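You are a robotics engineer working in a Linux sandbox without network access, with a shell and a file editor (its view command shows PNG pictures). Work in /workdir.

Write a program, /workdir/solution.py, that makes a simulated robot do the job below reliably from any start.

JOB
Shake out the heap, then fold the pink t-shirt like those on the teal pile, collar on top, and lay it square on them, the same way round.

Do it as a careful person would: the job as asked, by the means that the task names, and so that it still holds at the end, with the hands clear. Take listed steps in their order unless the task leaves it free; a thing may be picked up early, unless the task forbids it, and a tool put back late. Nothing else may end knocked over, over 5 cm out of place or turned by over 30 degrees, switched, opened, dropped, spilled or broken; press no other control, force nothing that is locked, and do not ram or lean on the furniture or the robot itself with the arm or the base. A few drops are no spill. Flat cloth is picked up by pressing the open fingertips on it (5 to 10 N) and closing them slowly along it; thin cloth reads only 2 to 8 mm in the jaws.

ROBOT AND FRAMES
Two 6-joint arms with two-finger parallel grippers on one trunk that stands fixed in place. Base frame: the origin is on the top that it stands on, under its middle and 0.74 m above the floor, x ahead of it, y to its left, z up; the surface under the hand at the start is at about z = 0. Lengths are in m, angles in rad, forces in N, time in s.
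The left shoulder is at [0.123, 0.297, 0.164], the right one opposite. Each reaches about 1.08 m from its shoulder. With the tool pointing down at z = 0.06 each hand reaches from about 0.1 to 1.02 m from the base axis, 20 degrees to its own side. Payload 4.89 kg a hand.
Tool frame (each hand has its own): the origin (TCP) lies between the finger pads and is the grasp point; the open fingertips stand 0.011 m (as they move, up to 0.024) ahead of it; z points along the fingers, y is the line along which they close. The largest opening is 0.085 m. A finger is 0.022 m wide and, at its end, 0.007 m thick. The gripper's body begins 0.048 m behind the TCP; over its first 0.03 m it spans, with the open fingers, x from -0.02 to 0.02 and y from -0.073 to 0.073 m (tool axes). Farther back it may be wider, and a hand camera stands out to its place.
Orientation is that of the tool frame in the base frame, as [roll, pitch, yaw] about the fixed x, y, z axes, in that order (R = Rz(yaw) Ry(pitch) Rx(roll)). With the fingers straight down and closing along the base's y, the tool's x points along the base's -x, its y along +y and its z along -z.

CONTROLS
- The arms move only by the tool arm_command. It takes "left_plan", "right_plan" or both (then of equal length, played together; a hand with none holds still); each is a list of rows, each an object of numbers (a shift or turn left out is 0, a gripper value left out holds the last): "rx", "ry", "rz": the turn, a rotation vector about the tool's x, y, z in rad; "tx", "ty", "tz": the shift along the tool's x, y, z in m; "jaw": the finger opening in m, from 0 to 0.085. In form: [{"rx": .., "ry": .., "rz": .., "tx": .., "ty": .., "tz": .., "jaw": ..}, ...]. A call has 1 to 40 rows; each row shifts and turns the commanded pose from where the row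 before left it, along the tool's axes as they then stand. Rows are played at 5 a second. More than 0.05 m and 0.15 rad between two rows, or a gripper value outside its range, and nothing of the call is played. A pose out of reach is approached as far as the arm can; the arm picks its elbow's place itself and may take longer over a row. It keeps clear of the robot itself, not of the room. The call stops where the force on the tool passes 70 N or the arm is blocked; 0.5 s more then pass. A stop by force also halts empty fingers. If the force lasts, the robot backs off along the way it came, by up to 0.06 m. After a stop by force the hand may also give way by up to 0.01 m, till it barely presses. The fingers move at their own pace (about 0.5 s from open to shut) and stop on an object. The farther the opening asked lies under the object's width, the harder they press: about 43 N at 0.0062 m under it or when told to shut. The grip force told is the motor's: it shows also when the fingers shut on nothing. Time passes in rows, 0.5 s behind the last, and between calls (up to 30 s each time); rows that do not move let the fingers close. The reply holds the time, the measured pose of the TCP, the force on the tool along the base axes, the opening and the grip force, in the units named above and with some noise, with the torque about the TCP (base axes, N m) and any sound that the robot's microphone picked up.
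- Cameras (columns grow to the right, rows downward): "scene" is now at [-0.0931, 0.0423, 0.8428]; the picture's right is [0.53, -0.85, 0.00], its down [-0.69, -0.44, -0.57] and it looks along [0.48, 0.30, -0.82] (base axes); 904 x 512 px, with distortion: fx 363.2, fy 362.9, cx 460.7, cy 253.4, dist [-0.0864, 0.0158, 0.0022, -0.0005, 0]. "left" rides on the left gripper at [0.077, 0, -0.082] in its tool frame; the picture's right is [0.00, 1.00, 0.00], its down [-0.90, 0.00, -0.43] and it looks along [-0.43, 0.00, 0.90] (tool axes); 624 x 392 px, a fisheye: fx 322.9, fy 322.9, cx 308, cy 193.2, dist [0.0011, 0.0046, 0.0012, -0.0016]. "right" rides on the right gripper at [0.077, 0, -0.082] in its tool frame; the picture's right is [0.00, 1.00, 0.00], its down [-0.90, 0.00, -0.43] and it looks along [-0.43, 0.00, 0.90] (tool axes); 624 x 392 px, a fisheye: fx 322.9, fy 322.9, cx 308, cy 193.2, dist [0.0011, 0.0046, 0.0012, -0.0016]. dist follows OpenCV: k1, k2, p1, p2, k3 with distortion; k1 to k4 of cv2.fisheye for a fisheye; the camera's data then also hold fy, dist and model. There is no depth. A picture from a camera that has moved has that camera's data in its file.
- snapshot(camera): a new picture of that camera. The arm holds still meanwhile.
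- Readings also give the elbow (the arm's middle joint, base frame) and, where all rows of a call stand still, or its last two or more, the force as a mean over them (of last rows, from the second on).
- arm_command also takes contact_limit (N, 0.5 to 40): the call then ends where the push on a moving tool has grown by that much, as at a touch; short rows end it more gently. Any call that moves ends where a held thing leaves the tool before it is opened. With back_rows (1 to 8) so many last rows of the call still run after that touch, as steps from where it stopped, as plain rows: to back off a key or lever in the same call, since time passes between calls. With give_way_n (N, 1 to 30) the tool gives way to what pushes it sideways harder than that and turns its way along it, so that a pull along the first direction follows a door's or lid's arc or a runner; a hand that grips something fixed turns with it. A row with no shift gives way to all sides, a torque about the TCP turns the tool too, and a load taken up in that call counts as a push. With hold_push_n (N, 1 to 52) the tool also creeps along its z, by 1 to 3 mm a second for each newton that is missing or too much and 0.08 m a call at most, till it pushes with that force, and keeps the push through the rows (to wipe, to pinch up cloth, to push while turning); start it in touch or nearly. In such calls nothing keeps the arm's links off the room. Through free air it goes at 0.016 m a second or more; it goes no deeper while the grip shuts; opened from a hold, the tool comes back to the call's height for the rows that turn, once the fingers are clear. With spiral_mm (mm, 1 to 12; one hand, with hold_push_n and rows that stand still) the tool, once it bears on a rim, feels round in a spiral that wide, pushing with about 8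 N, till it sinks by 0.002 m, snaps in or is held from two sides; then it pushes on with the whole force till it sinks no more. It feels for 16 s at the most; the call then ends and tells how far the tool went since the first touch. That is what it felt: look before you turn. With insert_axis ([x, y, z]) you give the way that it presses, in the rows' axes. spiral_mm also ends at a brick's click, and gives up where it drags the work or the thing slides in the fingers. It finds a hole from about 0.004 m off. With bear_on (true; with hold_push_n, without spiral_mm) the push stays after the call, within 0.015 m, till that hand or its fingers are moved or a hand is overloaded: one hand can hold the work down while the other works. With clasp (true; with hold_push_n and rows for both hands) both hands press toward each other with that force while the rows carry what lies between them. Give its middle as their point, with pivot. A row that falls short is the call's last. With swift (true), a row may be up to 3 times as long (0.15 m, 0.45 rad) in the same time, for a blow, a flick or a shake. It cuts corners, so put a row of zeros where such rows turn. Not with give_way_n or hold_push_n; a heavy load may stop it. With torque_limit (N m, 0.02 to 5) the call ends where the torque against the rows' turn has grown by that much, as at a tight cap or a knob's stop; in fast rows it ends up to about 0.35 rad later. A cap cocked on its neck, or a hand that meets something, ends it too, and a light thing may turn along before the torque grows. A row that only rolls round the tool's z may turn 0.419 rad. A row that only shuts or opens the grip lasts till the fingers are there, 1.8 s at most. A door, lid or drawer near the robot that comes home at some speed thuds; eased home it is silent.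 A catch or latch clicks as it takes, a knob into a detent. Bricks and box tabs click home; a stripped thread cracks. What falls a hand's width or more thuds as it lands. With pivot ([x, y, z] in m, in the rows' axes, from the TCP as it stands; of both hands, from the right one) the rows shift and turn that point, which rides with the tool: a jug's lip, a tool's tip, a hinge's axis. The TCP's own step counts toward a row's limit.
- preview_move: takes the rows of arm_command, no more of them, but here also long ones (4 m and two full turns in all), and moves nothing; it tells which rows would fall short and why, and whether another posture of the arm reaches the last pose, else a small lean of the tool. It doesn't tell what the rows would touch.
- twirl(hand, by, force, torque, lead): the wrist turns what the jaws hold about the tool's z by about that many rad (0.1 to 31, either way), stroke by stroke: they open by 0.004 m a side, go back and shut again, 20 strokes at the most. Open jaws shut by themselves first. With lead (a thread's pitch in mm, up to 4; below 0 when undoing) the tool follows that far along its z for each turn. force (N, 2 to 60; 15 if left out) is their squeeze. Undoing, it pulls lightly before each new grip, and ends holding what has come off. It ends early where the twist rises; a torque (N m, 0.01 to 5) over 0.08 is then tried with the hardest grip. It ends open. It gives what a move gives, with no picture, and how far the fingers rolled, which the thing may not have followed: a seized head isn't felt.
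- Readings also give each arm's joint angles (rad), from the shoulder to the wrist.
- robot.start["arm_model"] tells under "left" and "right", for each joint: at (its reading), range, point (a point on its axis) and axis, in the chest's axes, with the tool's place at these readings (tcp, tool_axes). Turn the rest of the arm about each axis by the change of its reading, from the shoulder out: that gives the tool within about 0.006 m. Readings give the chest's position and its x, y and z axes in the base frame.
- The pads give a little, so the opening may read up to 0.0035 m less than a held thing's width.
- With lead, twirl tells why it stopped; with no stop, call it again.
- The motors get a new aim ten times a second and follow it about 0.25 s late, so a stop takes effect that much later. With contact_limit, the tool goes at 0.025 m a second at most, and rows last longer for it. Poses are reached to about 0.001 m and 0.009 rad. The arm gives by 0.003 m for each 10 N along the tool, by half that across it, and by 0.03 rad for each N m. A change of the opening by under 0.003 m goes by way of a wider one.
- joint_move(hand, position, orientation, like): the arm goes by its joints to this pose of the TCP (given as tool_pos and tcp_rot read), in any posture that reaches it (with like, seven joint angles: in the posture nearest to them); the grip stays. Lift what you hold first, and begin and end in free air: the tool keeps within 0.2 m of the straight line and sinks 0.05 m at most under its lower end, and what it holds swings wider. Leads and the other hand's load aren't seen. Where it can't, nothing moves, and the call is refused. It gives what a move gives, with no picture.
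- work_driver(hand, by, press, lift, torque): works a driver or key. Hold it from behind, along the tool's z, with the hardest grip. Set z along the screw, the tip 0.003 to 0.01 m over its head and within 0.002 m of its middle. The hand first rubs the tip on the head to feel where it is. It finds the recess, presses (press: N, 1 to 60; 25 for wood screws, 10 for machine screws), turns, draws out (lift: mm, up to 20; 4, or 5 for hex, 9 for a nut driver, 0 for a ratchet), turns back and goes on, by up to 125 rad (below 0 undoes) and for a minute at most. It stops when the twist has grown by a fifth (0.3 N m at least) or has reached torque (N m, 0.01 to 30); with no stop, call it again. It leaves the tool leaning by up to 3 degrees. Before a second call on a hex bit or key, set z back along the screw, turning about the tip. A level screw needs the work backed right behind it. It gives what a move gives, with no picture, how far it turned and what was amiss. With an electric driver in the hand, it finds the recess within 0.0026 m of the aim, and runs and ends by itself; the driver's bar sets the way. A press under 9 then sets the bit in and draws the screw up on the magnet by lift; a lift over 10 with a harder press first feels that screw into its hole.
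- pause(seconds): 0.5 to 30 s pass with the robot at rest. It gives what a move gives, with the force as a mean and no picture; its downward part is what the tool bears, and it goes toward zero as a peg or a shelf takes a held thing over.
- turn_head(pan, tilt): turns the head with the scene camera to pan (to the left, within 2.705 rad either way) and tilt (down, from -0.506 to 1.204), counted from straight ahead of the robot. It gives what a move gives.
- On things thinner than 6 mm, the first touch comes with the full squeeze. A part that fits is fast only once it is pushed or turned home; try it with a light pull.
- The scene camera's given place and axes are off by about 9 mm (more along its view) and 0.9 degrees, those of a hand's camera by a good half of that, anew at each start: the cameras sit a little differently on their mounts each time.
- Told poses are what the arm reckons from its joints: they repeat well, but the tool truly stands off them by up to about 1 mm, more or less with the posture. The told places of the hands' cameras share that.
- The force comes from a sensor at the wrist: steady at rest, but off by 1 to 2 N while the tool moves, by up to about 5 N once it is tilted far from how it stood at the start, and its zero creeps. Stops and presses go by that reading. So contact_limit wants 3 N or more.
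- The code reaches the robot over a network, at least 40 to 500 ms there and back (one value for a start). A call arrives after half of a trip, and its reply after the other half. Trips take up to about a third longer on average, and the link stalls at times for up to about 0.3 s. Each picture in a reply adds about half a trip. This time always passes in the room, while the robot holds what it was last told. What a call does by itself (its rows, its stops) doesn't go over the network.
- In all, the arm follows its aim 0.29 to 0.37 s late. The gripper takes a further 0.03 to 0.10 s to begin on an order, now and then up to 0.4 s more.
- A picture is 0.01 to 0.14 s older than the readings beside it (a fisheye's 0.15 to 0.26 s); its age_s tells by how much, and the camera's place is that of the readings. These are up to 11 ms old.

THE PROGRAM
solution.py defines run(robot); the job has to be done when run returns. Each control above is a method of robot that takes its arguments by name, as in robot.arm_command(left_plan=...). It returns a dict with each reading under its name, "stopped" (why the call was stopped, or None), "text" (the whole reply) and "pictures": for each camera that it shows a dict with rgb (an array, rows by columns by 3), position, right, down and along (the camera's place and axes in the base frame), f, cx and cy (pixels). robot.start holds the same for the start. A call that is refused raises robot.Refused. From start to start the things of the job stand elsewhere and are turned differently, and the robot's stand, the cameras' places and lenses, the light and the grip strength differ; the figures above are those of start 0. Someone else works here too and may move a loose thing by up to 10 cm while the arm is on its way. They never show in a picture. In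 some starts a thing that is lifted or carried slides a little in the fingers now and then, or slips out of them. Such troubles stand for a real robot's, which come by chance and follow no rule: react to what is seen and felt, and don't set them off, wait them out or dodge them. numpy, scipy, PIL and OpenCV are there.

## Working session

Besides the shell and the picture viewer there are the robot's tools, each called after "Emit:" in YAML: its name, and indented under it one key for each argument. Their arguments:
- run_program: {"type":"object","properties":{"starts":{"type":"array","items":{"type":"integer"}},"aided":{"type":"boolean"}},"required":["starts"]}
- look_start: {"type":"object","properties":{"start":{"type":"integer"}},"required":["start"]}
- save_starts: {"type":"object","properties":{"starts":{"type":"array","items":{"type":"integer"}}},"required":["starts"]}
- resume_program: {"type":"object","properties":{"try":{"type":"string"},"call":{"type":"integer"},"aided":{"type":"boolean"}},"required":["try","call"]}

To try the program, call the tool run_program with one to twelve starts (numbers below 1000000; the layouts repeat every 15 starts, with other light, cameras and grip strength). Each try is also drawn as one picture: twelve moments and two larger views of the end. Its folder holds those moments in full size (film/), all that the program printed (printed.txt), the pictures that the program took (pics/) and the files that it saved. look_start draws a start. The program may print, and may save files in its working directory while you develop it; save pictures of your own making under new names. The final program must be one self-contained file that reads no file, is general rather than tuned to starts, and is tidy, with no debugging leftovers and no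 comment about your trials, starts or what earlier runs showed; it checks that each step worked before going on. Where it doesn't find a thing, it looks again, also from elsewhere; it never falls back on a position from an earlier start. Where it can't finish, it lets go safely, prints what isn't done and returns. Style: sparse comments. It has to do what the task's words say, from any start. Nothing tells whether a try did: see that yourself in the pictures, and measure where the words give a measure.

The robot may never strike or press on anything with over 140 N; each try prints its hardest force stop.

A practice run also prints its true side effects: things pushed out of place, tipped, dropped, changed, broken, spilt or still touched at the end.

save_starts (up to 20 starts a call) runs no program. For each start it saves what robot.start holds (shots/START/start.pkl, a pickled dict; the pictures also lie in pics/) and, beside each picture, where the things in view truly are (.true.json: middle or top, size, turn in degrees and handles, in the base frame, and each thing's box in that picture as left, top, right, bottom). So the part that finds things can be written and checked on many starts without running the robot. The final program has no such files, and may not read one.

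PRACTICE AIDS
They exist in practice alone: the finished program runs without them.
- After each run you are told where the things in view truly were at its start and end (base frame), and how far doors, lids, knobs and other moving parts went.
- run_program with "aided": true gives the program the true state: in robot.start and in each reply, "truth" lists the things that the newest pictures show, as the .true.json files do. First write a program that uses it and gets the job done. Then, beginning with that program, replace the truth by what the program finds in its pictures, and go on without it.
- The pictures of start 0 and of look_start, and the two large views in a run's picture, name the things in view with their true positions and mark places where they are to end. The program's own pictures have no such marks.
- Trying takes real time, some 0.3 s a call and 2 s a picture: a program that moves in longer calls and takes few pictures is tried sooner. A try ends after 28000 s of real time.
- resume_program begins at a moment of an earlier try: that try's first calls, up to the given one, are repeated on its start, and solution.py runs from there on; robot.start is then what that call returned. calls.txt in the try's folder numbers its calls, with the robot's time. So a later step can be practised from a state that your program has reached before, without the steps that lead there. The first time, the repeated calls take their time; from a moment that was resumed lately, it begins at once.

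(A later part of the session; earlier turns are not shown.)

Emit:
run_program:
  starts: [45,49,57,60,64,72,75,79,87,90,94,102]
  aided: true

```text
start 45: the program ran to its end; ended at 231 s after 130 calls; force stops 0; side effects: none; picture: runs/027_start45/film.png
truly, at the start (base frame, m): pink t-shirt middle [0.362, 0.413, 0.032], its own corners (two of the hem, then the upper outer ends) [[0.281, 0.382, 0.002], [0.353, 0.416, 0.002], [0.429, 0.326, 0.001], [0.291, 0.474, 0.001]], the middle of its top edge [0.455, 0.404, 0.002], 20% lying open; stick pin leaflet middle [0.574, 0.815, 0.353], turned -90.0 degrees; charm display leaflet middle [0.574, 0.815, 0.053], turned -90.0 degrees
truly, at the end (base frame, m): pink t-shirt middle [0.118, -0.17, 0.058], its own corners (two of the hem, then the upper outer ends) [[0.184, -0.154, 0.055], [0.188, -0.23, 0.047], [0.168, -0.179, 0.061], [0.149, -0.17, 0.05]], the middle of its top edge [0.226, -0.188, 0.045], 27% lying open; folded teal t-shirt middle [0.129, -0.175, 0.031], turned -100.0 degrees; folded teal t-shirt middle [0.139, -0.178, 0.01], turned -102.0 degrees
The shirt lies folded on the pile.

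start 49: the program ran to its end; ended at 231 s after 141 calls; force stops 0; side effects: none; picture: runs/027_start49/film.png
truly, at the start (base frame, m): pink t-shirt middle [0.382, 0.395, 0.032], its own corners (two of the hem, then the upper outer ends) [[0.298, 0.376, 0.002], [0.374, 0.398, 0.002], [0.435, 0.298, 0.001], [0.322, 0.466, 0.001]], the middle of its top edge [0.473, 0.371, 0.002], 21% lying open; stick pin leaflet middle [0.574, 0.815, 0.353], turned -90.0 degrees
truly, at the end (base frame, m): pink t-shirt middle [0.098, -0.209, 0.054], its own corners (two of the hem, then the upper outer ends) [[0.189, -0.18, 0.048], [0.183, -0.266, 0.043], [0.144, -0.183, 0.054], [0.15, -0.222, 0.047]], the middle of its top edge [0.21, -0.199, 0.043], 30% lying open; folded teal t-shirt middle [0.112, -0.207, 0.031], turned -87.0 degrees; folded teal t-shirt middle [0.123, -0.201, 0.01], turned -90.0 degrees
Not done: the shirt lies on the pile, but not neatly

start 57: the program ran to its end; ended at 564 s after 280 calls; force stops 0; side effects: none; picture: runs/027_start57/film.png
truly, at the start (base frame, m): pink t-shirt middle [0.459, -0.504, 0.032], its own corners (two of the hem, then the upper outer ends) [[0.526, -0.45, 0.002], [0.468, -0.504, 0.002], [0.369, -0.441, 0.001], [0.544, -0.541, 0.001]], the middle of its top edge [0.367, -0.523, 0.002], 20% lying open; folded teal t-shirt middle [0.274, 0.032, 0.031], turned 148.0 degrees; folded teal t-shirt middle [0.275, 0.016, 0.01], turned 145.0 degrees
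truly, at the end (base frame, m): pink t-shirt middle [0.517, -0.242, 0.005], its own corners (two of the hem, then the upper outer ends) [[0.775, -0.191, 0.007], [0.562, 0.001, 0.008], [0.322, -0.239, 0.02], [0.553, -0.441, 0.001]], the middle of its top edge [0.37, -0.372, 0.002], 87% lying open; folded teal t-shirt middle [0.274, 0.032, 0.031], turned 148.0 degrees; folded teal t-shirt middle [0.275, 0.016, 0.01], turned 145.0 degrees
Not done: the shirt doesn't lie neatly folded on the pile

start 60: the program ran to its end; ended at 470 s after 250 calls; force stops 0; side effects: none; picture: runs/027_start60/film.png
truly, at the start (base frame, m): pink t-shirt middle [0.362, 0.413, 0.032], its own corners (two of the hem, then the upper outer ends) [[0.281, 0.382, 0.002], [0.353, 0.416, 0.002], [0.429, 0.326, 0.001], [0.291, 0.474, 0.001]], the middle of its top edge [0.455, 0.404, 0.002], 20% lying open; stick pin leaflet middle [0.574, 0.815, 0.353], turned -90.0 degrees
truly, at the end (base frame, m): pink t-shirt middle [0.531, 0.116, 0.008], its own corners (two of the hem, then the upper outer ends) [[0.389, -0.003, 0.003], [0.521, -0.145, 0.009], [0.567, 0.164, 0.001], [0.58, 0.166, 0.004]], the middle of its top edge [0.618, 0.268, 0.002], 60% lying open; folded teal t-shirt middle [0.139, -0.178, 0.01], turned -102.0 degrees; folded teal t-shirt middle [0.129, -0.175, 0.031], turned -100.0 degrees
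Not done: the shirt doesn't lie neatly folded on the pile

start 64: the program ran to its end; ended at 409 s after 214 calls; force stops 0; side effects: none; picture: runs/027_start64/film.png
truly, at the start (base frame, m): pink t-shirt middle [0.382, 0.395, 0.032], its own corners (two of the hem, then the upper outer ends) [[0.298, 0.376, 0.002], [0.374, 0.398, 0.002], [0.435, 0.298, 0.001], [0.322, 0.466, 0.001]], the middle of its top edge [0.473, 0.371, 0.002], 21% lying open
truly, at the end (base frame, m): pink t-shirt middle [0.104, -0.199, 0.056], its own corners (two of the hem, then the upper outer ends) [[0.142, -0.097, 0.015], [0.173, -0.272, 0.057], [0.158, -0.178, 0.057], [0.163, -0.146, 0.049]], the middle of its top edge [0.224, -0.209, 0.043], 32% lying open; folded teal t-shirt middle [0.112, -0.207, 0.031], turned -87.0 degrees
Not done: the shirt lies on the pile, but not neatly

start 72: the program ran to its end; ended at 931 s after 392 calls; force stops 0; side effects: haul tee on the floor; picture: runs/027_start72/film.png
truly, at the start (base frame, m): pink t-shirt middle [0.459, -0.504, 0.032], its own corners (two of the hem, then the upper outer ends) [[0.526, -0.45, 0.002], [0.468, -0.504, 0.002], [0.369, -0.441, 0.001], [0.544, -0.541, 0.001]], the middle of its top edge [0.367, -0.523, 0.002], 20% lying open; folded teal t-shirt middle [0.274, 0.032, 0.031], turned 148.0 degrees; folded teal t-shirt middle [0.275, 0.016, 0.01], turned 145.0 degrees
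truly, at the end (base frame, m): 
Trying again: the cloth slipped out of the fingers
Trying again: the shirt wasn't found
Trying again: the shirt wasn't found
Trying again: the shirt wasn't found
Trying again: the shirt wasn't found
Trying again: the shirt wasn't found
Trying again: the shirt wasn't found
Trying again: the shirt wasn't found
Trying again: the shirt wasn't found
Trying again: the shirt wasn't found
Trying again: the shirt wasn't found
Not done: the shirt doesn't lie neatly folded on the pile

start 75: the program ran to its end; ended at 229 s after 132 calls; force stops 0; side effects: none; picture: runs/027_start75/film.png
truly, at the start (base frame, m): pink t-shirt middle [0.362, 0.413, 0.032], its own corners (two of the hem, then the upper outer ends) [[0.281, 0.382, 0.002], [0.353, 0.416, 0.002], [0.429, 0.326, 0.001], [0.291, 0.474, 0.001]], the middle of its top edge [0.455, 0.404, 0.002], 20% lying open; stick pin leaflet middle [0.574, 0.815, 0.353], turned -90.0 degrees; charm display leaflet middle [0.574, 0.815, 0.053], turned -90.0 degrees; folded teal t-shirt middle [0.129, -0.175, 0.031], turned -100.0 degrees
truly, at the end (base frame, m): pink t-shirt middle [0.124, -0.179, 0.056], its own corners (two of the hem, then the upper outer ends) [[0.212, -0.166, 0.052], [0.198, -0.249, 0.05], [0.187, -0.167, 0.059], [0.166, -0.22, 0.047]], the middle of its top edge [0.233, -0.201, 0.043], 28% lying open; folded teal t-shirt middle [0.129, -0.175, 0.031], turned -100.0 degrees; folded teal t-shirt middle [0.139, -0.178, 0.01], turned -102.0 degrees
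The shirt lies folded on the pile.

start 79: the program ran to its end; ended at 239 s after 139 calls; force stops 0; side effects: none; picture: runs/027_start79/film.png
truly, at the start (base frame, m): pink t-shirt middle [0.382, 0.395, 0.032], its own corners (two of the hem, then the upper outer ends) [[0.298, 0.376, 0.002], [0.374, 0.398, 0.002], [0.435, 0.298, 0.001], [0.322, 0.466, 0.001]], the middle of its top edge [0.473, 0.371, 0.002], 21% lying open; stick pin leaflet middle [0.574, 0.815, 0.353], turned -90.0 degrees
truly, at the end (base frame, m): pink t-shirt middle [0.105, -0.205, 0.056], its own corners (two of the hem, then the upper outer ends) [[0.191, -0.176, 0.051], [0.199, -0.265, 0.047], [0.154, -0.162, 0.061], [0.137, -0.236, 0.053]], the middle of its top edge [0.215, -0.198, 0.043], 28% lying open; folded teal t-shirt middle [0.112, -0.207, 0.031], turned -87.0 degrees; folded teal t-shirt middle [0.123, -0.201, 0.01], turned -90.0 degrees
The shirt lies folded on the pile.

start 87: the program ran to its end; ended at 220 s after 132 calls; force stops 0; side effects: none; picture: runs/027_start87/film.png
truly, at the start (base frame, m): pink t-shirt middle [0.459, -0.504, 0.032], its own corners (two of the hem, then the upper outer ends) [[0.526, -0.45, 0.002], [0.468, -0.504, 0.002], [0.369, -0.441, 0.001], [0.544, -0.541, 0.001]], the middle of its top edge [0.367, -0.523, 0.002], 20% lying open; folded teal t-shirt middle [0.274, 0.032, 0.031], turned 148.0 degrees; folded teal t-shirt middle [0.275, 0.016, 0.01], turned 145.0 degrees
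truly, at the end (base frame, m): pink t-shirt middle [0.279, 0.034, 0.058], its own corners (two of the hem, then the upper outer ends) [[0.235, -0.039, 0.052], [0.192, -0.001, 0.048], [0.258, -0.001, 0.066], [0.221, 0.01, 0.049]], the middle of its top edge [0.221, -0.061, 0.043], 26% lying open; folded teal t-shirt middle [0.274, 0.032, 0.031], turned 148.0 degrees; folded teal t-shirt middle [0.275, 0.016, 0.01], turned 145.0 degrees
The shirt lies folded on the pile.

start 90: the program ran to its end; ended at 227 s after 128 calls; force stops 0; side effects: none; picture: runs/027_start90/film.png
truly, at the start (base frame, m): pink t-shirt middle [0.362, 0.413, 0.032], its own corners (two of the hem, then the upper outer ends) [[0.281, 0.382, 0.002], [0.353, 0.416, 0.002], [0.429, 0.326, 0.001], [0.291, 0.474, 0.001]], the middle of its top edge [0.455, 0.404, 0.002], 20% lying open; stick pin leaflet middle [0.574, 0.815, 0.353], turned -90.0 degrees; charm display leaflet middle [0.574, 0.815, 0.053], turned -90.0 degrees
truly, at the end (base frame, m): pink t-shirt middle [0.121, -0.162, 0.058], its own corners (two of the hem, then the upper outer ends) [[0.206, -0.14, 0.046], [0.187, -0.223, 0.044], [0.174, -0.123, 0.068], [0.153, -0.144, 0.052]], the middle of its top edge [0.229, -0.174, 0.043], 27% lying open; folded teal t-shirt middle [0.129, -0.175, 0.031], turned -100.0 degrees; folded teal t-shirt middle [0.139, -0.178, 0.01], turned -102.0 degrees
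Not done: the shirt lies on the pile, but not neatly

start 94: the program ran to its end; ended at 242 s after 144 calls; force stops 0; side effects: none; picture: runs/027_start94/film.png
truly, at the start (base frame, m): pink t-shirt middle [0.382, 0.395, 0.032], its own corners (two of the hem, then the upper outer ends) [[0.298, 0.376, 0.002], [0.374, 0.398, 0.002], [0.435, 0.298, 0.001], [0.322, 0.466, 0.001]], the middle of its top edge [0.473, 0.371, 0.002], 21% lying open; stick pin leaflet middle [0.574, 0.815, 0.353], turned -90.0 degrees; charm display leaflet middle [0.574, 0.815, 0.053], turned -90.0 degrees
truly, at the end (base frame, m): pink t-shirt middle [0.102, -0.203, 0.055], its own corners (two of the hem, then the upper outer ends) [[0.19, -0.154, 0.05], [0.187, -0.247, 0.051], [0.153, -0.175, 0.052], [0.144, -0.224, 0.047]], the middle of its top edge [0.215, -0.211, 0.043], 29% lying open; folded teal t-shirt middle [0.112, -0.207, 0.031], turned -87.0 degrees; folded teal t-shirt middle [0.123, -0.201, 0.01], turned -90.0 degrees
The shirt lies folded on the pile.

start 102: the program ran to its end; ended at 238 s after 133 calls; force stops 0; side effects: none; picture: runs/027_start102/film.png
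truly, at the start (base frame, m): pink t-shirt middle [0.459, -0.504, 0.032], its own corners (two of the hem, then the upper outer ends) [[0.526, -0.45, 0.002], [0.468, -0.504, 0.002], [0.369, -0.441, 0.001], [0.544, -0.541, 0.001]], the middle of its top edge [0.367, -0.523, 0.002], 20% lying open; folded teal t-shirt middle [0.274, 0.032, 0.031], turned 148.0 degrees; stick pin leaflet middle [0.666, -0.982, 0.353], turned 135.0 degrees; folded teal t-shirt middle [0.275, 0.016, 0.01], turned 145.0 degrees
truly, at the end (base frame, m): pink t-shirt middle [0.28, 0.035, 0.057], its own corners (two of the hem, then the upper outer ends) [[0.27, -0.05, 0.067], [0.198, -0.011, 0.052], [0.248, -0.015, 0.069], [0.266, -0.005, 0.058]], the middle of its top edge [0.214, -0.051, 0.043], 28% lying open; folded teal t-shirt middle [0.274, 0.032, 0.031], turned 148.0 degrees; folded teal t-shirt middle [0.275, 0.016, 0.01], turned 145.0 degrees
Not done: the shirt lies on the pile, but not neatly
```

```bash
cd /workdir/dev/src; wc -l *.py; cat p0_head.py p4_cloth.py
```

```text
   71 p0_head.py
   76 p1_arm.py
  209 p2_plan.py
  104 p3_vision.py
  182 p4_cloth.py
  109 p5_hands.py
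  691 p6_job.py
  260 z_dev.py
 1702 total
"""Shakes out a pink t-shirt, folds it and lays it on the teal pile.

A hand's state is (x, y, z, yaw, tilt, roll): the point between its fingertips, the heading that its
camera looks toward, a lean about the closing line and a lean across it. Index 0 is left, 1 is right.
"""
import contextlib
import itertools
from collections import namedtuple

import cv2
import numpy as np
from scipy import linalg, ndimage, optimize
from scipy.spatial.transform import Rotation

SIDES = ("left", "right")
UP = np.array([0.0, 0.0, 1.0])
TIP = 0.02
STEPS, STACKINGS = 40, 3


class Trouble(Exception):
    """A step didn't work."""


class Unfinished(Exception):
    """Trying on is of no use."""


class NoWay(Trouble):
    """No route was found; nothing has moved."""


class Moved(Trouble):
    """A thing no longer lies where it was seen."""


def unit(v):
    return v / (np.linalg.norm(v, axis=-1, keepdims=True) + 1e-12)


def dot(a, b):
    return np.sum(a * b, axis=-1)


def wrap(angle):
    return (angle + np.pi) % (2 * np.pi) - np.pi


def heading(v):
    return np.arctan2(v[..., 1], v[..., 0])


def toward(angle):
    return np.stack([np.cos(angle), np.sin(angle)], -1)


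def place(pose, points):
    """Points given as (along, to the left) of a pose (x, y, heading), in the base frame."""
    points = np.asarray(points, float)
    return pose[:2] + points[..., :1] * toward(pose[2]) + points[..., 1:] * toward(pose[2] + np.pi / 2)


def local(pose, points):
    d = np.asarray(points, float) - pose[:2]
    return np.stack([d @ toward(pose[2]), d @ toward(pose[2] + np.pi / 2)], -1)


def box(along, across, n=5):
    return np.stack(np.meshgrid(np.linspace(*along, n), np.linspace(*across, n)), -1).reshape(-1, 2)


# ---------------------------------------------------------------- shapes

def mirrored(half):
    half = np.array(half, float)
    return np.vstack([half, half[::-1] * [1, -1]])


def along_line(corners, step=0.012):
    return np.vstack([np.linspace(a, b, int(np.linalg.norm(b - a) / step) + 1, endpoint=False)
                      for a, b in zip(corners[:-1], corners[1:])] + [corners[-1:]])


# A shirt's pose lies midway between the collar's two peaks and heads out of the collar.
LENGTH, HALF_WIDTH = 0.435, 0.154
FOLD_LINE, TAPER, HALF_LINE = 0.085, 0.005, 0.22
SHIRT = mirrored([(-0.017, 0.02), (0, 0.054), (-0.034, 0.111), (-0.075, 0.222), (-0.168, 0.196),
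                  (-0.172, HALF_WIDTH), (-LENGTH, HALF_WIDTH)])
NECKLINE = along_line(mirrored([(-0.017, 0.02), (0, 0.054), (-0.016, 0.08)])[[2, 1, 0, 5, 4, 3]], 0.006)
SHOULDERS = mirrored(along_line(np.array([(-0.02, 0.087), (-0.034, 0.111), (-0.042, 0.135)])))
FLANKS = mirrored(along_line(np.array([(-0.21, HALF_WIDTH), (0.04 - LENGTH, HALF_WIDTH)])))
HEM = along_line(np.array([(-LENGTH, 0.13), (-LENGTH, -0.13)]))
SLEEVES = mirrored([(-0.07, 0.24)])
FOLDED = mirrored([(-0.012, 0.02), (0, 0.05), (-0.024, 0.088), (-0.208, 0.087), (-0.217, 0.075)])
PILE_BOUNDS = np.array([(-0.221, -0.093), (0.004, 0.093)])
PILE_TOP = 0.04


class Patch:
    """One connected area in a view."""

    def __init__(self, view, mask):
        self.view, self.plain = view, mask
        self.mask = ndimage.binary_fill_holes(ndimage.binary_closing(mask, iterations=2) | mask)
        self.area = self.mask.sum() * view.step ** 2
        self.centre = view.xy[self.mask].mean(0)
        outline = max(cv2.findContours(self.mask.astype(np.uint8), cv2.RETR_EXTERNAL, cv2.CHAIN_APPROX_NONE)[0], key=len)
        self.outline = view.xy[outline[:, 0, 1], outline[:, 0, 0]]
        inner, outer = ndimage.distance_transform_edt(self.mask), ndimage.distance_transform_edt(~self.mask)
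        self.distance = (np.where(self.mask, 0.5 - inner, outer - 0.5) * view.step).astype(np.float32)
        hidden = ~ndimage.binary_erosion(view.seen, iterations=2)
        self.cut = hidden[outline[:, 0, 1], outline[:, 0, 0]].mean()

    @classmethod
    def find(cls, view, mask, least=0.004, most=0.3):
        labels = ndimage.label(ndimage.binary_opening(mask, iterations=1))[0]
        areas = np.bincount(labels.ravel())[1:] * view.step ** 2
        areas[areas > most] = 0
        return cls(view, labels == areas.argmax() + 1) if len(areas) and areas.max() > least else None

    def outside(self, points):
        return self.view.at(self.distance, points)

    def fit(self, points, pose, weights=1.0):
        """The pose near the given one that brings these points onto the outline."""
        return optimize.least_squares(lambda p: weights * self.outside(place(p, points)), pose, loss="soft_l1",
                                      f_scale=0.004, x_scale=[1, 1, 5], diff_step=None, max_nfev=40).x

    def misfit(self, points, pose):
        return np.sqrt(np.mean(self.outside(place(pose, points)) ** 2))

    def shift_from(self, other):
        """How far it seems to have moved since another view."""
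        both = ndimage.binary_erosion(self.view.seen & other.view.seen, iterations=12)
        points = other.outline[self.view.at(both, other.outline) > 0.5][::4]
        return self.fit(points - other.centre, np.r_[other.centre, 0])[:2] - other.centre

    def nearest(self, points):
        return self.outline[np.linalg.norm(self.outline - points[:, None], axis=-1).argmin(1)]

    def inset(self, point, depth):
        """From a corner, a little way into the cloth."""
        near = self.mask & (np.linalg.norm(self.view.xy - point, axis=-1) < 0.045)
        return point + depth * unit((self.view.xy[near].mean(0) if near.any() else self.centre) - point)

    def corners(self):
        """The outline's jutting points and how much of a small disc round each is cloth."""
        size = int(0.03 / self.view.step)
        disc = cv2.getStructuringElement(cv2.MORPH_ELLIPSE, (2 * size + 1,) * 2).astype(np.float32)
        share = self.view.at(cv2.filter2D(self.mask.astype(np.float32), -1, disc / disc.sum()), self.outline)
        picked = []
        for k in np.argsort(share):
            if share[k] < 0.43 or len(picked) < 3:
                if all(np.linalg.norm(self.outline[k] - self.outline[j]) > 0.045 for j in picked):
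                    picked.append(k)
        return self.outline[picked], share[picked]

    def edges(self, pose, along, width=0.012):
        """The left and right edge at these distances along a pose."""
        points = local(pose, self.outline)
        bands = [points[abs(points[:, 0] - a) < width, 1] for a in np.atleast_1d(along)]
        return np.array([(band.max(), band.min()) if len(band) else (0, 0) for band in bands]).T


def fold_line(along):
    """How far from the middle a side is folded. The lines close in toward the hem, which widens as it hangs."""
    return FOLD_LINE + TAPER * (along + 0.05) / 0.33


def with_folds(points, folded):
    points = points.copy()
    for side in folded:
        points[:, 1] = side * np.minimum(side * points[:, 1], fold_line(points[:, 0]) + 0.003)
    return points


def shirt_pose(cloth, folded=(), turns=np.arange(12) * np.pi / 6):
    """The best pose of a spread shirt with these sides (1 left, -1 right) folded under, and by how much its
    worst part misses, in units of what is allowed."""
    shape, shoulders, flanks, hem = (with_folds(part, folded) for part in (SHIRT, SHOULDERS, FLANKS, HEM))
    points = np.vstack([NECKLINE, shoulders, flanks, hem])
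    weights = np.repeat([1.5, 1, 1, 0.4], [len(NECKLINE), len(shoulders), len(flanks), len(hem)])
    weights[points[:, 1] != np.vstack([NECKLINE, SHOULDERS, FLANKS, HEM])[:, 1]] = 0.3
    found = []
    for turn in turns:
        pose = np.r_[cloth.centre + 0.21 * toward(turn), turn]
        pose = cloth.fit(points, np.r_[place(pose, [0, -flanks[:, 1].mean()]), turn], weights)
        stray = max(-cv2.pointPolygonTest(shape.astype(np.float32), p, True) for p in local(pose, cloth.outline[::4]))
        found.append((max(cloth.misfit(NECKLINE, pose) / 0.007, cloth.misfit(shoulders, pose) / 0.014,
                          cloth.misfit(flanks, pose) / (0.018 if folded else 0.011), cloth.misfit(hem, pose) / 0.03,
                          stray / 0.035), pose))
    return min(found, key=lambda f: f[0])[::-1]


def hem_shortfall(cloth, pose):
    return cloth.outside(place(pose, HEM)).mean()


def folded_straight(cloth, pose, folded):
    """Whether the edges on these sides run along their fold lines."""
    along = np.linspace(-0.06, 0.06 - LENGTH, 7)
    edges = cloth.edges(pose, along)
    return all(abs(side * edges[int(side < 0)] - fold_line(along)).max() < 0.028 for side in folded)


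def hem_poses(cloth):
    """Shirt poses whose hem and lower flanks follow the outline, each with its misfit and its two corners."""
    points = np.vstack([HEM, FLANKS[FLANKS[:, 0] < -0.28]])
    corners, found = cloth.corners()[0], []
    for a, b in itertools.permutations(corners, 2):
        turn = heading(a - b) - np.pi / 2
        if 0.23 < np.linalg.norm(a - b) < 0.35 and (cloth.centre - a) @ toward(turn) > 0.06:
            pose = cloth.fit(points, np.r_[(a + b) / 2 + LENGTH * toward(turn), turn])
            ends = place(pose, [(-LENGTH, HALF_WIDTH), (-LENGTH, -HALF_WIDTH)])
            off = np.linalg.norm(ends - [a, b], axis=1).mean()
            found.append((cloth.misfit(points, pose) + 0.2 * off, pose, np.array([a, b])))
    return sorted(found, key=lambda f: f[0])


def shows_print(cloth, pose=None):
    """Whether the flowers of the shirt's front show: on its chest or, with no pose given, anywhere."""
    holes = cloth.view.xy[cloth.mask & ~cloth.plain & cloth.view.seen & (cloth.view.value > 0.25)]
    if pose is not None:
        holes = holes[abs(local(pose, holes) + [0.14, 0]).max(1) < 0.09]
    return len(holes) * cloth.view.step ** 2 > 8e-4


def untidiness(cloth, pile):
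    """By how much the worst measure of the shirt on the pile misses, in units of what is allowed."""
    points = local(pile, cloth.outline)
    bounds = np.array([points.min(0), points.max(0)])
    sides = np.abs(cloth.edges(pile, np.linspace(bounds[0, 0] + 0.02, bounds[1, 0] - 0.04, 12), 0.008))
    corners = [(along, across) for along in (bounds[0, 0], bounds[1, 0] - 0.02) for across in bounds[:, 1]]
    return max(abs(bounds - PILE_BOUNDS).max() / 0.022, abs(np.diff(bounds - PILE_BOUNDS, axis=0)).max() / 0.024,
               (sides.max(1) - np.median(sides, 1)).max() / 0.016, cloth.outside(place(pile, corners)).max() / 0.035,
               2.0 * (not shows_print(cloth, pile)))


def pile_pose(pile):
    """The pose of the top shirt of the pile, and its misfit."""
    points = along_line(np.vstack([FOLDED, FOLDED[:1]]), 0.006)
    grey = np.log(pile.view.rgb.sum(-1) + 1)
    lines = np.abs(ndimage.gaussian_laplace(grey, 0.003 / pile.view.step))
    arc = toward(np.linspace(0.65, 1.35, 15) * np.pi)
    neck = np.vstack([arc * [r, 0.05] for r in np.linspace(0.03, 0.075, 8)])
    found = []
    for turn in np.arange(0, 2 * np.pi, np.pi / 4):
        pose = pile.fit(points, np.r_[pile.centre + 0.112 * toward(turn), turn])
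        here, opposite = (pile.view.at(lines, place(pose, p)).mean() for p in (neck, -neck - [0.217, 0]))
        found.append((pile.misfit(points, pose) - 0.001 * np.clip(np.log(here / opposite), -1, 1), pose))
    return min(found, key=lambda f: f[0])[::-1]
```

```bash
cd /workdir/dev/src; cat p6_job.py
```

```text
# ---------------------------------------------------------------- the job

BOTH = np.array([True, True])
FLIPS = np.pi * np.array([(0, 0), (0, 1), (1, 0), (1, 1)])
TOUCH, HOVER, DRAG = 0.012, 0.13, 0.025
HEM_SPAN = 2 * HALF_WIDTH - 0.04
HEM_INSET, HEM_LEAST, PULL, PACE = 0.026, 0.0034, 0.0, 1.0
INSET, LEAN, GRIPS, TOE, END = 0.047, 0.025, (-0.05, -0.38), 0.0, -0.194


def line_of(points):
    """The heading from the left hand's point to the right hand's, counted so that the arms don't cross on the way."""
    return wrap(heading(points[1, :2] - points[0, :2]) + np.pi / 2) - np.pi / 2


def span_of(points):
    return np.linalg.norm(points[1, :2] - points[0, :2])


def moved(aim, shift=(0, 0), z=None):
    aim = aim.copy()
    aim[:, :2] += shift
    aim[:, 2] = aim[:, 2] if z is None else z
    return aim


def splayed(aim):
    """Hands that are close together lean apart, so that their bodies have room."""
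    facing = np.cos(aim[:, 3] - heading(aim[::-1, :2] - aim[:, :2]))
    aim[:, 4] = facing * max(0.14 - span_of(aim), 0) / 0.24
    return aim


def firmness(used, firm):
    return np.where(np.array(used)[:, None], firm, FREE)


class Job:
    def __init__(self, robot):
        self.hands = Hands(robot)
        self.table = self.planner = self.pile = self.spots = self.spot = None
        self.shirt_at = None
        self.laid, self.released = None, np.full((2, 2), np.inf)
        self.folded, self.heading, self.barred, self.calibrated = [], None, [], False
        self.failures = self.shakes = self.lifts = self.hem_lifts = self.stackings = 0

    # -- looking

    def panorama(self, pans=(2.0, 1.0, 0.0, -1.0, -2.0)):
        pictures = []
        for pan in pans:
            self.hands.call("turn_head", pan=pan, tilt=1.1)
            pictures.append(self.hands.picture("scene"))
        return pictures

    def survey(self):
        pictures = self.panorama()
        self.table = Table([View(p, self.hands.balls(), (0, 0), 1.2, 0.008, 0) for p in pictures])
        self.planner = Planner(self.hands.arms, self.table)
        self.shirt_at = self.glimpse(pictures + [self.hands.robot.start["pictures"][side] for side in SIDES], View.pink)
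        self.find_pile(self.glimpse(pictures, View.teal))
        self.hands.call("turn_head", pan=float(heading(place(self.table.pose, self.table.extent.mean(1)) - POST[3, :2])), tilt=1.0)

    def glimpse(self, pictures, colour):
        """Roughly where the largest patch of a colour lies on the table."""
        views = [View(p, self.hands.balls(), (0.1, 0), 1.0, 0.008, 0.03) for p in pictures]
        on_table = self.table.past(views[0].xy).max(-1) < (0.05 if colour is View.pink else -0.04)
        patches = [Patch.find(view, colour(view) & on_table, 0.002) for view in views]
        return max((p for p in patches if p), key=lambda p: p.area).centre if any(patches) else None

    def search_points(self):
        points = place(self.table.pose, box(*(self.table.extent + [0.2, -0.2]), 3))
        return sorted(points, key=lambda p: np.linalg.norm(p - [0.4, 0]))

    def resting(self):
        """Places for an idle hand: where it is, or drawn in toward its base."""
        now = self.hands.state
        now[:, 2], now[:, 4:] = np.maximum(now[:, 2], 0.25), 0
        swings = np.array([-0.5, 0.3, 1.0, 1.6])[:, None] * [1, -1]
        return [now] + [self.hands.unwound(np.c_[self.hands.bases + 0.34 * toward(s), [0.4, 0.4], s, np.zeros((2, 2))])
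                        for s in swings]

    def look(self, target, radius, height, z, turns, eyes=(0, 1)):
        """A view of a place from straight above, by whichever hand and turn gets there most easily."""
        rests, options = self.resting(), []
        for i in eyes:
            used, out = np.arange(2) == i, heading(target - self.hands.bases[i])
            firm, sight = firmness(used, np.array([4, 4, 4, 0.3, 1.5, 1.5])), (*target, radius, i)
            for yaw, slant in [(out + turn, 0) for turn in turns] + [(out, 0.35)]:
                eye = np.array([0, 0, 0, yaw, slant - 0.25, 0])
                axes = tool_pose(eye)[1]
                eye[:3] = np.r_[target - height * np.tan(slant) * toward(yaw), height] + axes @ [-0.077, 0, 0.082 + TIP]
                for rest in rests:
                    aim = self.hands.unwound(np.where(used[:, None], eye, rest))
                    extra = 0.004 * ((aim - rests[0]) ** 2 @ [10, 10, 10, 1, 0, 0]).sum() + 0.5 * slant
                    options.append((extra, i, knot(aim, firm, floor=0.2, sight=sight)))
        costs = self.planner.judge([[k] for _, _, k in options]) + [extra for extra, _, _ in options]
        best = (options[n] for n in np.argsort(costs)[:16])
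        routes = ((i, Route(k.aim, k.firm, floor=0.2, sight=k.sight)) for _, i, k in best)
        i, route = self.choose(routes, "look from above", wanted=1)
        self.hands.move(route.states[1:], jaws=(0.03, 0.03), step=0.045)
        self.hands.open(np.arange(2) == i, 0.085)
        return View(self.hands.picture(SIDES[i]), self.hands.balls(), target, radius + 0.14, z=z)

    def calibrate(self):
        """Sees the shirt with each hand turned two ways; its seeming shift tells that camera's error."""
        self.calibrated = True
        for i in range(2):
            patches, axes = [], []
            for side in (-1, 1):
                with contextlib.suppress(NoWay):
                    view = self.look(self.shirt_at, 0.26, 0.6, 0.006, side * np.array([1.0, 1.4]), [i])
                    patches.append(Patch.find(view, view.pink()))
                    axes.append(self.hands.level_axes(i))
            if len(patches) == 2 and all(patch and patch.cut < 0.25 for patch in patches):
                shift, turn = patches[0].shift_from(patches[1]), axes[0] - axes[1]
                if np.linalg.norm(shift) < 0.03:
                    self.hands.camera_errors[i] = np.linalg.solve(turn.T @ turn + 0.15 * np.eye(2), shift @ turn)

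    def find(self, name, guess, colour, radius, height, z, **areas):
        """The whole outline of a thing; where it isn't seen whole, looks again, also from elsewhere."""
        targets, best, tries = [] if guess is None else [guess], None, 0
        others = iter(self.search_points())
        while tries < 3:
            target = targets.pop() if targets else next(others, None)
            if target is None:
                break
            try:
                view = self.look(target, radius, height, z, 0.5 * tries + np.arange(-2, 3) * np.pi / 3)
            except NoWay:
                continue
            patch = Patch.find(view, colour(view) & (self.table.past(view.xy).max(-1) < (0.08 if colour is View.pink else 0)), **areas)
            if patch:
                if patch.cut < 0.06 and np.linalg.norm(patch.centre - target) < 0.5 * radius:
                    return patch
                best, tries = min(best or patch, patch, key=lambda p: p.cut), tries + 1
                targets.append(patch.centre)
        if not best:
            raise Trouble(f"the {name} wasn't found")
        return best

    def find_pile(self, guess):
        pose, misfit = pile_pose(self.find("pile", guess, View.teal, 0.16, 0.5, PILE_TOP, least=0.015, most=0.08))
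        if self.pile is None or misfit < 0.004:
            self.pile = pose

    def find_shirt(self):
        cloth = self.find("shirt", self.shirt_at, View.pink, 0.26, 0.6, 0.006)
        self.shirt_at = cloth.centre
        return cloth

    def still_there(self, cloth, used):
        """From just above it: whether the cloth lies as it was seen."""
        inside = ndimage.binary_erosion(cloth.plain & cloth.mask, iterations=int(0.022 / cloth.view.step))
        for side, state in itertools.compress(zip(SIDES, self.hands.state), used):
            view = View(self.hands.picture(side), self.hands.balls(), state, 0.1, 0.003)
            wood = view.seen & (abs(view.hue - 36) < 14) & (view.saturation > 0.2) & (view.value > 0.2)
            gone, come = wood & (cloth.view.at(inside, view.xy) > 0.5), view.pink() & (cloth.outside(view.xy) > 0.05)
            if gone.sum() + come.sum() > 0.06 * view.seen.sum():
                return False
        return True

    # -- room to work

    def off_pile(self, points):
        return (abs(local(self.pile, points) + [0.108, 0]) - [0.115, 0.095]).max(-1)

    def crowding(self, points):
        """How far the worst of these points on the table intrudes on an edge, the pile or the robot."""
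        feet = np.vstack([self.hands.bases, [0, 0]])
        robot = 0.13 - np.linalg.norm(points[..., None, :] - feet, axis=-1).min(-1)
        return np.maximum(np.max([self.table.past(points).max(-1) + 0.025, 0.025 - self.off_pile(points), robot], 0), 0).max(-1)

    def roomy(self, shape, each):
        """For every heading, the few best poses for a shape on the table, each with a cost."""
        centres = place(self.table.pose, box(*self.table.extent, 40))
        awkward = ((np.linalg.norm(centres[:, None] - self.hands.bases, axis=-1) - 0.5) ** 2).sum(1)
        for turn in self.table.pose[2] + np.arange(0, 2 * np.pi, np.pi / 8):
            points = place(np.array([0, 0, turn]), shape)
            origins = centres - points.mean(0)
            costs = (15 * self.crowding(origins[:, None] + points)) ** 2
            order = costs + awkward + 0.3 * (centres[:, 0] < 0.15)
            for _ in range(each):
                k = order.argmin()
                order[np.linalg.norm(centres - centres[k], axis=1) < 0.06] = np.inf
                yield costs[k], np.r_[origins[k], turn]

    def grip(self, points, z, closing, flips=None):
        """Both hands upright at two points, closing along a heading, their cameras on the given or easier side."""
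        aim = np.c_[points, z + np.zeros(2), closing + np.pi / 2 + np.zeros(2), np.zeros((2, 2))]
        aim[:, 3] += np.pi * (np.cos(aim[:, 3] - heading(points - self.hands.bases)) < 0) if flips is None else flips
        return self.hands.unwound(aim)

    def side_points(self, pose, side):
        return place(pose, [(along, side * fold_line(along)) for along in GRIPS])

    def folding_costs(self, poses):
        sides = [[knot(self.grip(self.side_points(pose, side)[::order], TOUCH, pose[2] + np.pi / 2), CREASE)]
                 for pose in poses for side in (1, -1) for order in (1, -1)]
        left = 0.043 * np.sign(np.cos(self.pile[2]))
        halves = []
        for pose in poses:
            points = place(pose, [(-HALF_LINE, left), (-HALF_LINE, -left)])
            aim = self.grip(points, TOUCH, pose[2])
            aim[:, 3] = heading(points[::-1] - points)
            halves.append([knot(splayed(aim), CREASE), knot(moved(aim, 0.2 * toward(pose[2]), 0.28), TRACK)])
        poses = np.array(poses)
        costs = (wrap(poses[:, 2] - self.pile[2]) / 2) ** 4
        for pose in self.barred:
            costs += 3 * np.exp(-((poses - pose)[:, :2] ** 2).sum(1) / 0.1 ** 2 - (wrap(poses[:, 2] - pose[2]) / 0.4) ** 2)
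        return costs + self.planner.judge(sides).reshape(-1, 2, 2).min(2).sum(1) + self.planner.judge(halves)

    def find_spots(self):
        """Poses in which the spread shirt has room and can be folded."""
        spots = sorted(self.roomy(np.vstack([SHIRT, box((-LENGTH, -0.03), (-0.15, 0.15))]), 3), key=lambda s: s[0])[:30]
        costs = self.folding_costs([pose for _, pose in spots]) + [cost for cost, _ in spots]
        self.spots = [(costs[k], spots[k][1]) for k in np.argsort(costs) if costs[k] < costs.min() + 1.0]

    # -- routes

    def transit(self, goal):
        """A route for the empty hands to a goal: straight, or else by way of their resting places."""
        now, rests = self.hands.state, self.resting()[2:4]
        detours = [[]] + [[rest] for rest in rests]
        detours += [[np.where(idle, rest, now), np.where(idle, rest, goal)] for rest in rests for idle in np.eye(2)[..., None]]
        for detour in detours:
            route = Route(now)
            for via in detour:
                route.to(via, FREE, floor=HOVER)
            if self.planner.plan(route.to(goal, FIXED, FREE, floor=HOVER - 0.01)):
                yield route

    def complete(self, route):
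        """Adds the way to a planned route's start; False if the arms can't go all of it."""
        if route.given:
            return self.hands.within_reach(route.states)
        for lead in itertools.islice(self.transit(route.states[0]), 2):
            if self.hands.within_reach(np.concatenate([lead.states[:-1], route.states])):
                route.after(lead)
                return True
        return False

    def choose(self, routes, purpose, wanted=2):
        """The cheapest of the first few routes that can be planned, with what came along with it."""
        for retries in (0, 2, 1):
            found, failed = [], []
            for note, route in routes:
                planned = self.planner.plan(route, retries)
                if planned and self.complete(route):
                    found.append((note, route))
                else:
                    route.caution *= 3 if planned else 1
                    failed.append((note, route))
                if len(found) == wanted:
                    break
            if found:
                return min(found, key=lambda f: f[1].cost)
            routes = sorted(failed, key=lambda f: f[1].strain)[:4]
        raise NoWay(f"the arms have no way to {purpose}")

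    def follow(self, route, start, end, used=(False, False), **options):
        """Plays the part of a route between two marks and checks that the used hands still hold the cloth."""
        touched = self.hands.move(route.states[route.marks[start] + 1:route.marks[end] + 1], **options)
        if not self.hands.holding[np.array(used)].all():
            raise Trouble("the cloth slipped out of the fingers")
        return touched

    def onward(self, route, used, aim, firm, way=None, **limits):
        """Extends a route for the used hands; an idle one stays out of the way."""
        route.to(np.where(used[:, None], aim, route.end), firmness(used, firm), firmness(used, firm if way is None else way),
                 floor=np.where(used, 0, 0.2), **limits)

    def approach(self, aim, used, firm):
        rest = self.resting()[0]
        hover = np.where(used[:, None], moved(aim, z=np.maximum(aim[:, 2] + 0.08, HOVER)), rest)
        route = Route(hover, firmness(used, NEAR), floor=np.where(used, 0, 0.2))
        self.onward(route, used, moved(aim, z=aim[:, 2] + 0.03), firm, NEAR)
        self.onward(route, used, aim, firm, mark="pinch")
        return route

    def take(self, route, used, cloth, opening, least, deep):
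        """Goes to the route's pinch and gets at least so much cloth into each used hand."""
        self.follow(route, "start", "hover", jaws=np.where(used, opening, 0.03), step=0.045)
        if not self.still_there(cloth, used):
            raise Moved("the shirt was moved")
        self.follow(route, "hover", "pinch", step=0.03)
        self.hands.pinch(used, opening, deep)
< truncated lines 288-415 >
...f their cost with the turn from the line through these points added."""
        return sorted(((cost + 0.03 * (line_of(self.lay_points(lay, span)) - line_of(points)) ** 2, lay) for cost, lay in lays),
                      key=lambda l: l[0])

    def lift_two(self, cloth, points, span, depth, lays_for, exact=False):
        """Takes the cloth by two points, shakes it out between the hands and lays it down."""
        picks = [(order, self.grip(points[::order], self.touch_height(points[::order]), heading(points[1] - points[0]), flips))
                 for order in (1, -1) for flips in FLIPS]
        costs = self.planner.judge([[knot(aim, CORNER)] for _, aim in picks])
        lays = {order: self.near_lays(lays_for(order), points[::order], span) for order in (1, -1)}
        options = sorted(((cost + more + 0.004 * (abs(aim[:, 3] - heading(aim[:, :2] - self.hands.bases)) ** 2).sum() + 0.05 * rank, order, aim, lay)
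                          for cost, (order, aim) in zip(costs, picks) if cost < 0.6
                          for rank, (more, lay) in enumerate(lays[order][:4])), key=lambda o: o[0])
        (order, lay), route = self.choose((((order, lay), self.lifting(aim, BOTH, cloth, lay, span, depth))
                                           for _, order, aim, lay in options[:14]), "lift the shirt with both hands")
        self.take(route, BOTH, cloth, 0.035, HEM_LEAST if exact else 0.0015, deep=exact)
        self.follow(route, "pinch", "top", BOTH)
        span = min(self.stretch(span + 0.04 if exact else 0.5), 0.45)
        self.shake(BOTH, toward(lay[2]))
        others = lays[order] if exact else self.near_lays(self.free_lays(BOTH, span, depth, [lay[3]]), self.hands.state, span)
        self.put_down(BOTH, [(0, lay)] * exact + others, span, depth)

    def lift_one(self, cloth, point):
        """Takes the cloth by one point, shakes it out and lays it down lengthwise."""
        points, depth, options = np.array([point, point]), 0.48, []
        for used in np.eye(2, dtype=bool):
            aims = [np.where(used[:, None], self.grip(points, self.touch_height(points), heading(point - cloth.centre) + np.pi / 2, flips),
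                             self.resting()[0]) for flips in FLIPS[::3]]
            costs = self.planner.judge([[knot(aim, firmness(used, CORNER))] for aim in aims])
            if costs.min() < 0.6:
                lays = self.free_lays(used, 0, depth)[:4]
                options += [(cost + more, used, aim, lay) for cost, aim in zip(costs, aims) for more, lay in lays]
        (used, lay), route = self.choose((((used, lay), self.lifting(aim, used, cloth, lay, 0, depth))
                                          for _, used, aim, lay in sorted(options, key=lambda o: o[0])), "lift the shirt")
        self.take(route, used, cloth, 0.035, 0.0015, deep=False)
        self.follow(route, "pinch", "top", used)
        self.shake(used, toward(lay[2]))
        self.put_down(used, [(0, lay)], 0, depth)

    def lift_hem(self, cloth, corners):
        """Lays the shirt by its hem where it can be folded, or on the way there. The same face stays up:
        turned over by its hem, it would pleat."""
        points = np.array([cloth.inset(corner, HEM_INSET) for corner in corners])

        def final(order):
            lays = [(cost, np.r_[place(spot, [0.015 - LENGTH, 0]), spot[2] + np.pi, -order]) for cost, spot in self.spots]
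            return [l for l in self.rank_lays(lays, BOTH, HEM_SPAN, LENGTH) if l[0] < self.spots[0][0] + 2]

        def part_way(order):
            return self.free_lays(BOTH, HEM_SPAN, LENGTH, [-order], by_hem=True)

        try:
            self.lift_two(cloth, points, HEM_SPAN, LENGTH, final, exact=True)
        except NoWay:
            self.lift_two(cloth, points, HEM_SPAN, LENGTH, part_way, exact=True)

    def lift_pair(self, cloth, corners, depth, turn_over):
        points = np.array([cloth.inset(corner, depth) for corner in corners])
        first_left = np.sin(heading(points[0] - points[1]) - heading(points.mean(0) - cloth.centre)) > 0
        side = 1 if first_left != turn_over else -1
        self.lift_two(cloth, points, 0.42, 0.38, lambda order: self.free_lays(BOTH, 0.42, 0.38, [side * order]))

    def lift_corners(self, cloth, pose, misfit):
        """Takes the shirt by its sleeves where they show and lays it front up, else by far corners that weren't just held."""
        corners, shares = cloth.corners()
        trailing = np.zeros(len(corners)) if self.laid is None else -local(self.laid, corners)[:, 0]
        just_held = np.linalg.norm(corners[:, None] - self.released, axis=-1).min(1) < 0.07
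        luck = self.planner.random.uniform(0, 0.03 * min(self.lifts, 5), len(corners))

        def promise(pair):
            return span_of(corners[pair]) + trailing[pair].max() + (luck - 0.2 * shares)[pair].sum() - just_held[pair].all()

        pairs = sorted(map(list, itertools.combinations(range(len(corners)), 2)), key=promise, reverse=True)
        front_up = shows_print(cloth)
        choices = [(corners[pair], turn_over) for pair in pairs[:2] for turn_over in (not front_up, front_up)]
        if misfit < 2:
            choices.insert(0, (cloth.nearest(place(pose, SLEEVES)), not front_up))
        depth = 0.018 + 0.008 * (self.failures % 3)
        for pair, turn_over in choices:
            with contextlib.suppress(NoWay):
                return self.lift_pair(cloth, pair, depth, turn_over)
        for corner in corners[np.argsort(shares - trailing - luck)[:3]]:
            with contextlib.suppress(NoWay):
                return self.lift_one(cloth, cloth.inset(corner, depth))
        raise Trouble("the shirt is out of reach")

    def lies_flat(self, cloth, pose, misfit):
        """Whether the shirt is spread front up. Pleats show as a shirt that is too short."""
        return misfit < 1 and shows_print(cloth, pose) and hem_shortfall(cloth, pose) < 0.015 + 0.002 * max(self.shakes - 8, 0)

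    def find_hem(self, cloth, pose, misfit):
        """The corners of the hem, left first, if it shows and lifting it promises to help."""
        nearly = misfit < 1.6 and shows_print(cloth, pose) and hem_shortfall(cloth, pose) < 0.02 and self.hem_lifts < 3
        if nearly or self.lies_flat(cloth, pose, misfit):
            return cloth.nearest(place(pose, mirrored([(-LENGTH, HALF_WIDTH + 0.02)])))
        for off, pose, ends in hem_poses(cloth) * (self.hem_lifts == 0):
            if off < (0.018 if self.laid is not None and np.cos(pose[2] - self.laid[2]) > 0.6 else 0.011):
                return ends

    def spread(self, cloth, pose, misfit):
        """One step toward a flat shirt."""
        hem = self.find_hem(cloth, pose, misfit)
        self.shakes += 1
        with contextlib.suppress(NoWay):
            if hem is not None:
                self.lift_hem(cloth, hem)
                self.hem_lifts += 1
                return
        self.hem_lifts = 0
        self.lift_corners(cloth, pose, misfit)
        self.lifts += 1

    # -- folding

    def creasing(self, points, closing):
        """The ways to pinch a fold line at two points, easiest first."""
        aims = [splayed(self.grip(points[::order], TOUCH, closing, flips)) for order in (1, -1) for flips in FLIPS]
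        costs = self.planner.judge([[knot(aim, CREASE)] for aim in aims])
        costs += [0.004 * ((aim[:, 3] - heading(aim[:, :2] - self.hands.bases)) ** 2).sum() for aim in aims]
        return [aims[k] for k in np.argsort(costs) if costs[k] < 1.5]

    def set_down(self, route, aim, out, z):
        """Extends a route: brings a held fold down to aim, then strokes it flat outward."""
        route.to(moved(aim, -0.06 * out, z + 0.04), LAND).to(moved(aim, z=z), LAND * [1, 1, 1, 2, 1, 2], mark="down")
        route.to(moved(aim, 0.03 * out, z + 0.004), NEAR).to(moved(aim, 0.04 * out, z + HOVER), LOOSE, mark="away")

    def allow_for_lean(self, route):
        """Cloth leaves leaning fingers aslant, so the last part of the route is shifted to make up for that."""
        if self.planner.plan(route):
            for k in range(route.marks["top"], len(route.knots)):
                fingers = tool_pose(route.states[min(k, route.marks["down"])])[1][:, :2, 2]
                route.knots[k].aim[:, :2] -= LEAN * fingers.mean(0)
        return route

    def let_go(self, route):
        self.hands.open(BOTH, 0.022)
        self.follow(route, "down", "away", step=0.02)

    def fold_side(self, cloth, pose, side):
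        """Lifts the fold line till the side hangs free, then lowers it outward so that the side goes under."""
        out = side * toward(pose[2] + np.pi / 2)

        def routes():
            for aim in self.creasing(self.side_points(pose, side), heading(out)):
                route = self.approach(aim, BOTH, CREASE).to(moved(aim, -0.01 * out, 0.05), NEAR)
                aim = aim.copy()
                aim[:, 3] -= TOE * side * np.sign(local(pose, aim[:, :2])[:, 0] + 0.22)
                route.to(moved(aim, -0.15 * out, 0.165), TRACK, mark="top")
                self.set_down(route, moved(aim, -0.012 * out), out, 0.02)
                yield None, route

        route = self.choose(routes(), "fold a side")[1]
        self.take(route, BOTH, cloth, 0.045, 0.0028, deep=True)
        self.folded, self.heading = self.folded + [side], pose[2]
        self.follow(route, "pinch", "down", BOTH, step=0.03)
        self.let_go(route)

    def stack(self, cloth, pose):
        """Lifts the strip by its middle, so that it hangs doubled, and trails it onto the pile."""
        (left,), (right,) = cloth.edges(pose, -HALF_LINE)
        middle, span = (left + right) / 2, max(left - right - 2 * INSET, 0.085)
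        points = place(pose, [(-HALF_LINE, middle + span / 2), (-HALF_LINE, middle - span / 2)])
        ahead, back = toward(pose[2]), -toward(self.pile[2])

        def routes():
            for aim in self.creasing(points, pose[2]):
                side = np.sign(local(pose, aim[0, :2])[1] - middle)
                ends = place(self.pile, [(END, side * span / 2), (END, -side * span / 2)])
                route = self.approach(aim, BOTH, CREASE).to(moved(aim, 0.01 * ahead, 0.05), NEAR)
                route.to(moved(aim, 0.17 * ahead, 0.22), TRACK).to(moved(aim, 0.17 * ahead, 0.30), CARRY, span=span)
                self.swing(route, BOTH, ends - (0.25 + PULL) * back, 0.29, 0.22, "top")
                end = moved(route.end, (0.25 + PULL) * back)
                route.to(moved(end, -(0.19 + PULL) * back, 0.235), LAND, hang=0.17)
                self.set_down(route, end, back, PILE_TOP + 0.028)
                yield None, self.allow_for_lean(route)

        route = self.choose(routes(), "carry the shirt to the pile", wanted=2)[1]
        self.take(route, BOTH, cloth, 0.05, 0.004, deep=True)
        self.folded = []
        self.follow(route, "pinch", "top", BOTH, step=0.03 * PACE)
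        self.follow(route, "top", "down", BOTH, step=0.025 * PACE)
        self.shirt_at, self.stackings = place(self.pile, [-0.11, 0]), self.stackings + 1
        self.let_go(route)

    def ready(self, cloth, pose, misfit):
        """Whether the shirt lies flat and front up where it can be folded."""
        return self.lies_flat(cloth, pose, misfit) and self.folding_costs([pose])[0] < self.spots[0][0] + 1.5

    def fold(self, cloth, pose):
        """The next fold. Where the arms can't make it, the shirt is to be spread anew in another pose."""
        if len(self.folded) == 2:
            self.find_pile(place(self.pile, [-0.11, 0]))
        try:
            if len(self.folded) == 2:
                self.stack(cloth, pose)
            else:
                self.fold_side(cloth, pose, -self.folded[0] if self.folded else 1)
        except NoWay:
            self.folded, self.barred = [], self.barred + [pose]
            self.find_spots()
            raise

    def unstack(self, cloth):
        """Takes the shirt off the pile again by its shoulders."""
        pose = np.r_[cloth.centre, self.pile[2]]
        try:
            self.lift_two(cloth, place(pose, mirrored([(0.065, 0.06)])), 0.12, LENGTH,
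                          lambda order: self.free_lays(BOTH, 0.12, LENGTH, [order]), exact=True)
        except NoWay:
            self.lift_one(cloth, place(pose, (0.05, 0)))

    # -- all together

    def recover(self):
        """Lowers what the hands still hold, lets go and lifts them clear."""
        used = self.hands.holding
        if (self.hands.state[used, 2] > 0.2).any():
            span = span_of(self.hands.state) * used.all()
            try:
                return self.put_down(used, self.free_lays(used, span, 0.4, (1, -1)), span, 0.4)
            except Trouble:
                pass
        self.hands.open(BOTH, 0.03)
        now = self.hands.state
        raised = moved(now, z=np.maximum(now[:, 2], HOVER + 0.03))
        route = Route(now).to(raised, LOOSE)
        self.hands.move(route.states[1:] if self.planner and self.planner.plan(route) else [raised], contact_limit=15)

    def step(self):
        """Looks at the shirt and does what is next; returns True once it lies neatly on the pile."""
        if self.stackings and self.off_pile(self.shirt_at) < -0.04:
            cloth = self.find("shirt", self.shirt_at, View.pink, 0.16, 0.5, PILE_TOP + 0.015)
            self.shirt_at = cloth.centre
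            if untidiness(cloth, self.pile) < 1:
                return True
            if self.stackings == STACKINGS:
                raise Unfinished("the shirt lies on the pile, but not neatly")
            if self.off_pile(cloth.centre) < -0.04:
                return self.unstack(cloth)
        cloth = self.find_shirt()
        if not self.calibrated and cloth.area > 0.08:
            self.calibrate()
            cloth = self.find_shirt()
        if self.folded:
            pose, misfit = shirt_pose(cloth, self.folded, self.heading + np.array([-0.5, 0, 0.5]))
            if misfit > 1.5 or not folded_straight(cloth, pose, self.folded):
                self.folded = []
        if not self.folded:
            pose, misfit = shirt_pose(cloth)
        if self.folded or self.ready(cloth, pose, misfit):
            self.fold(cloth, pose)
        else:
            self.spread(cloth, pose, misfit)
        return False

    def work(self):
        for _ in range(STEPS):
            try:
                if not self.spots:
                    self.survey()
                    self.find_spots()
                if self.step():
                    return
            except Trouble as trouble:
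                print("Trying again:", trouble)
                self.failures += 1
                with contextlib.suppress(Trouble):
                    self.recover()
        raise Unfinished("the shirt doesn't lie neatly folded on the pile")


def run(robot):
    try:
        Job(robot).work()
        print("The shirt lies folded on the pile.")
    except Unfinished as reason:
        print("Not done:", reason)
```

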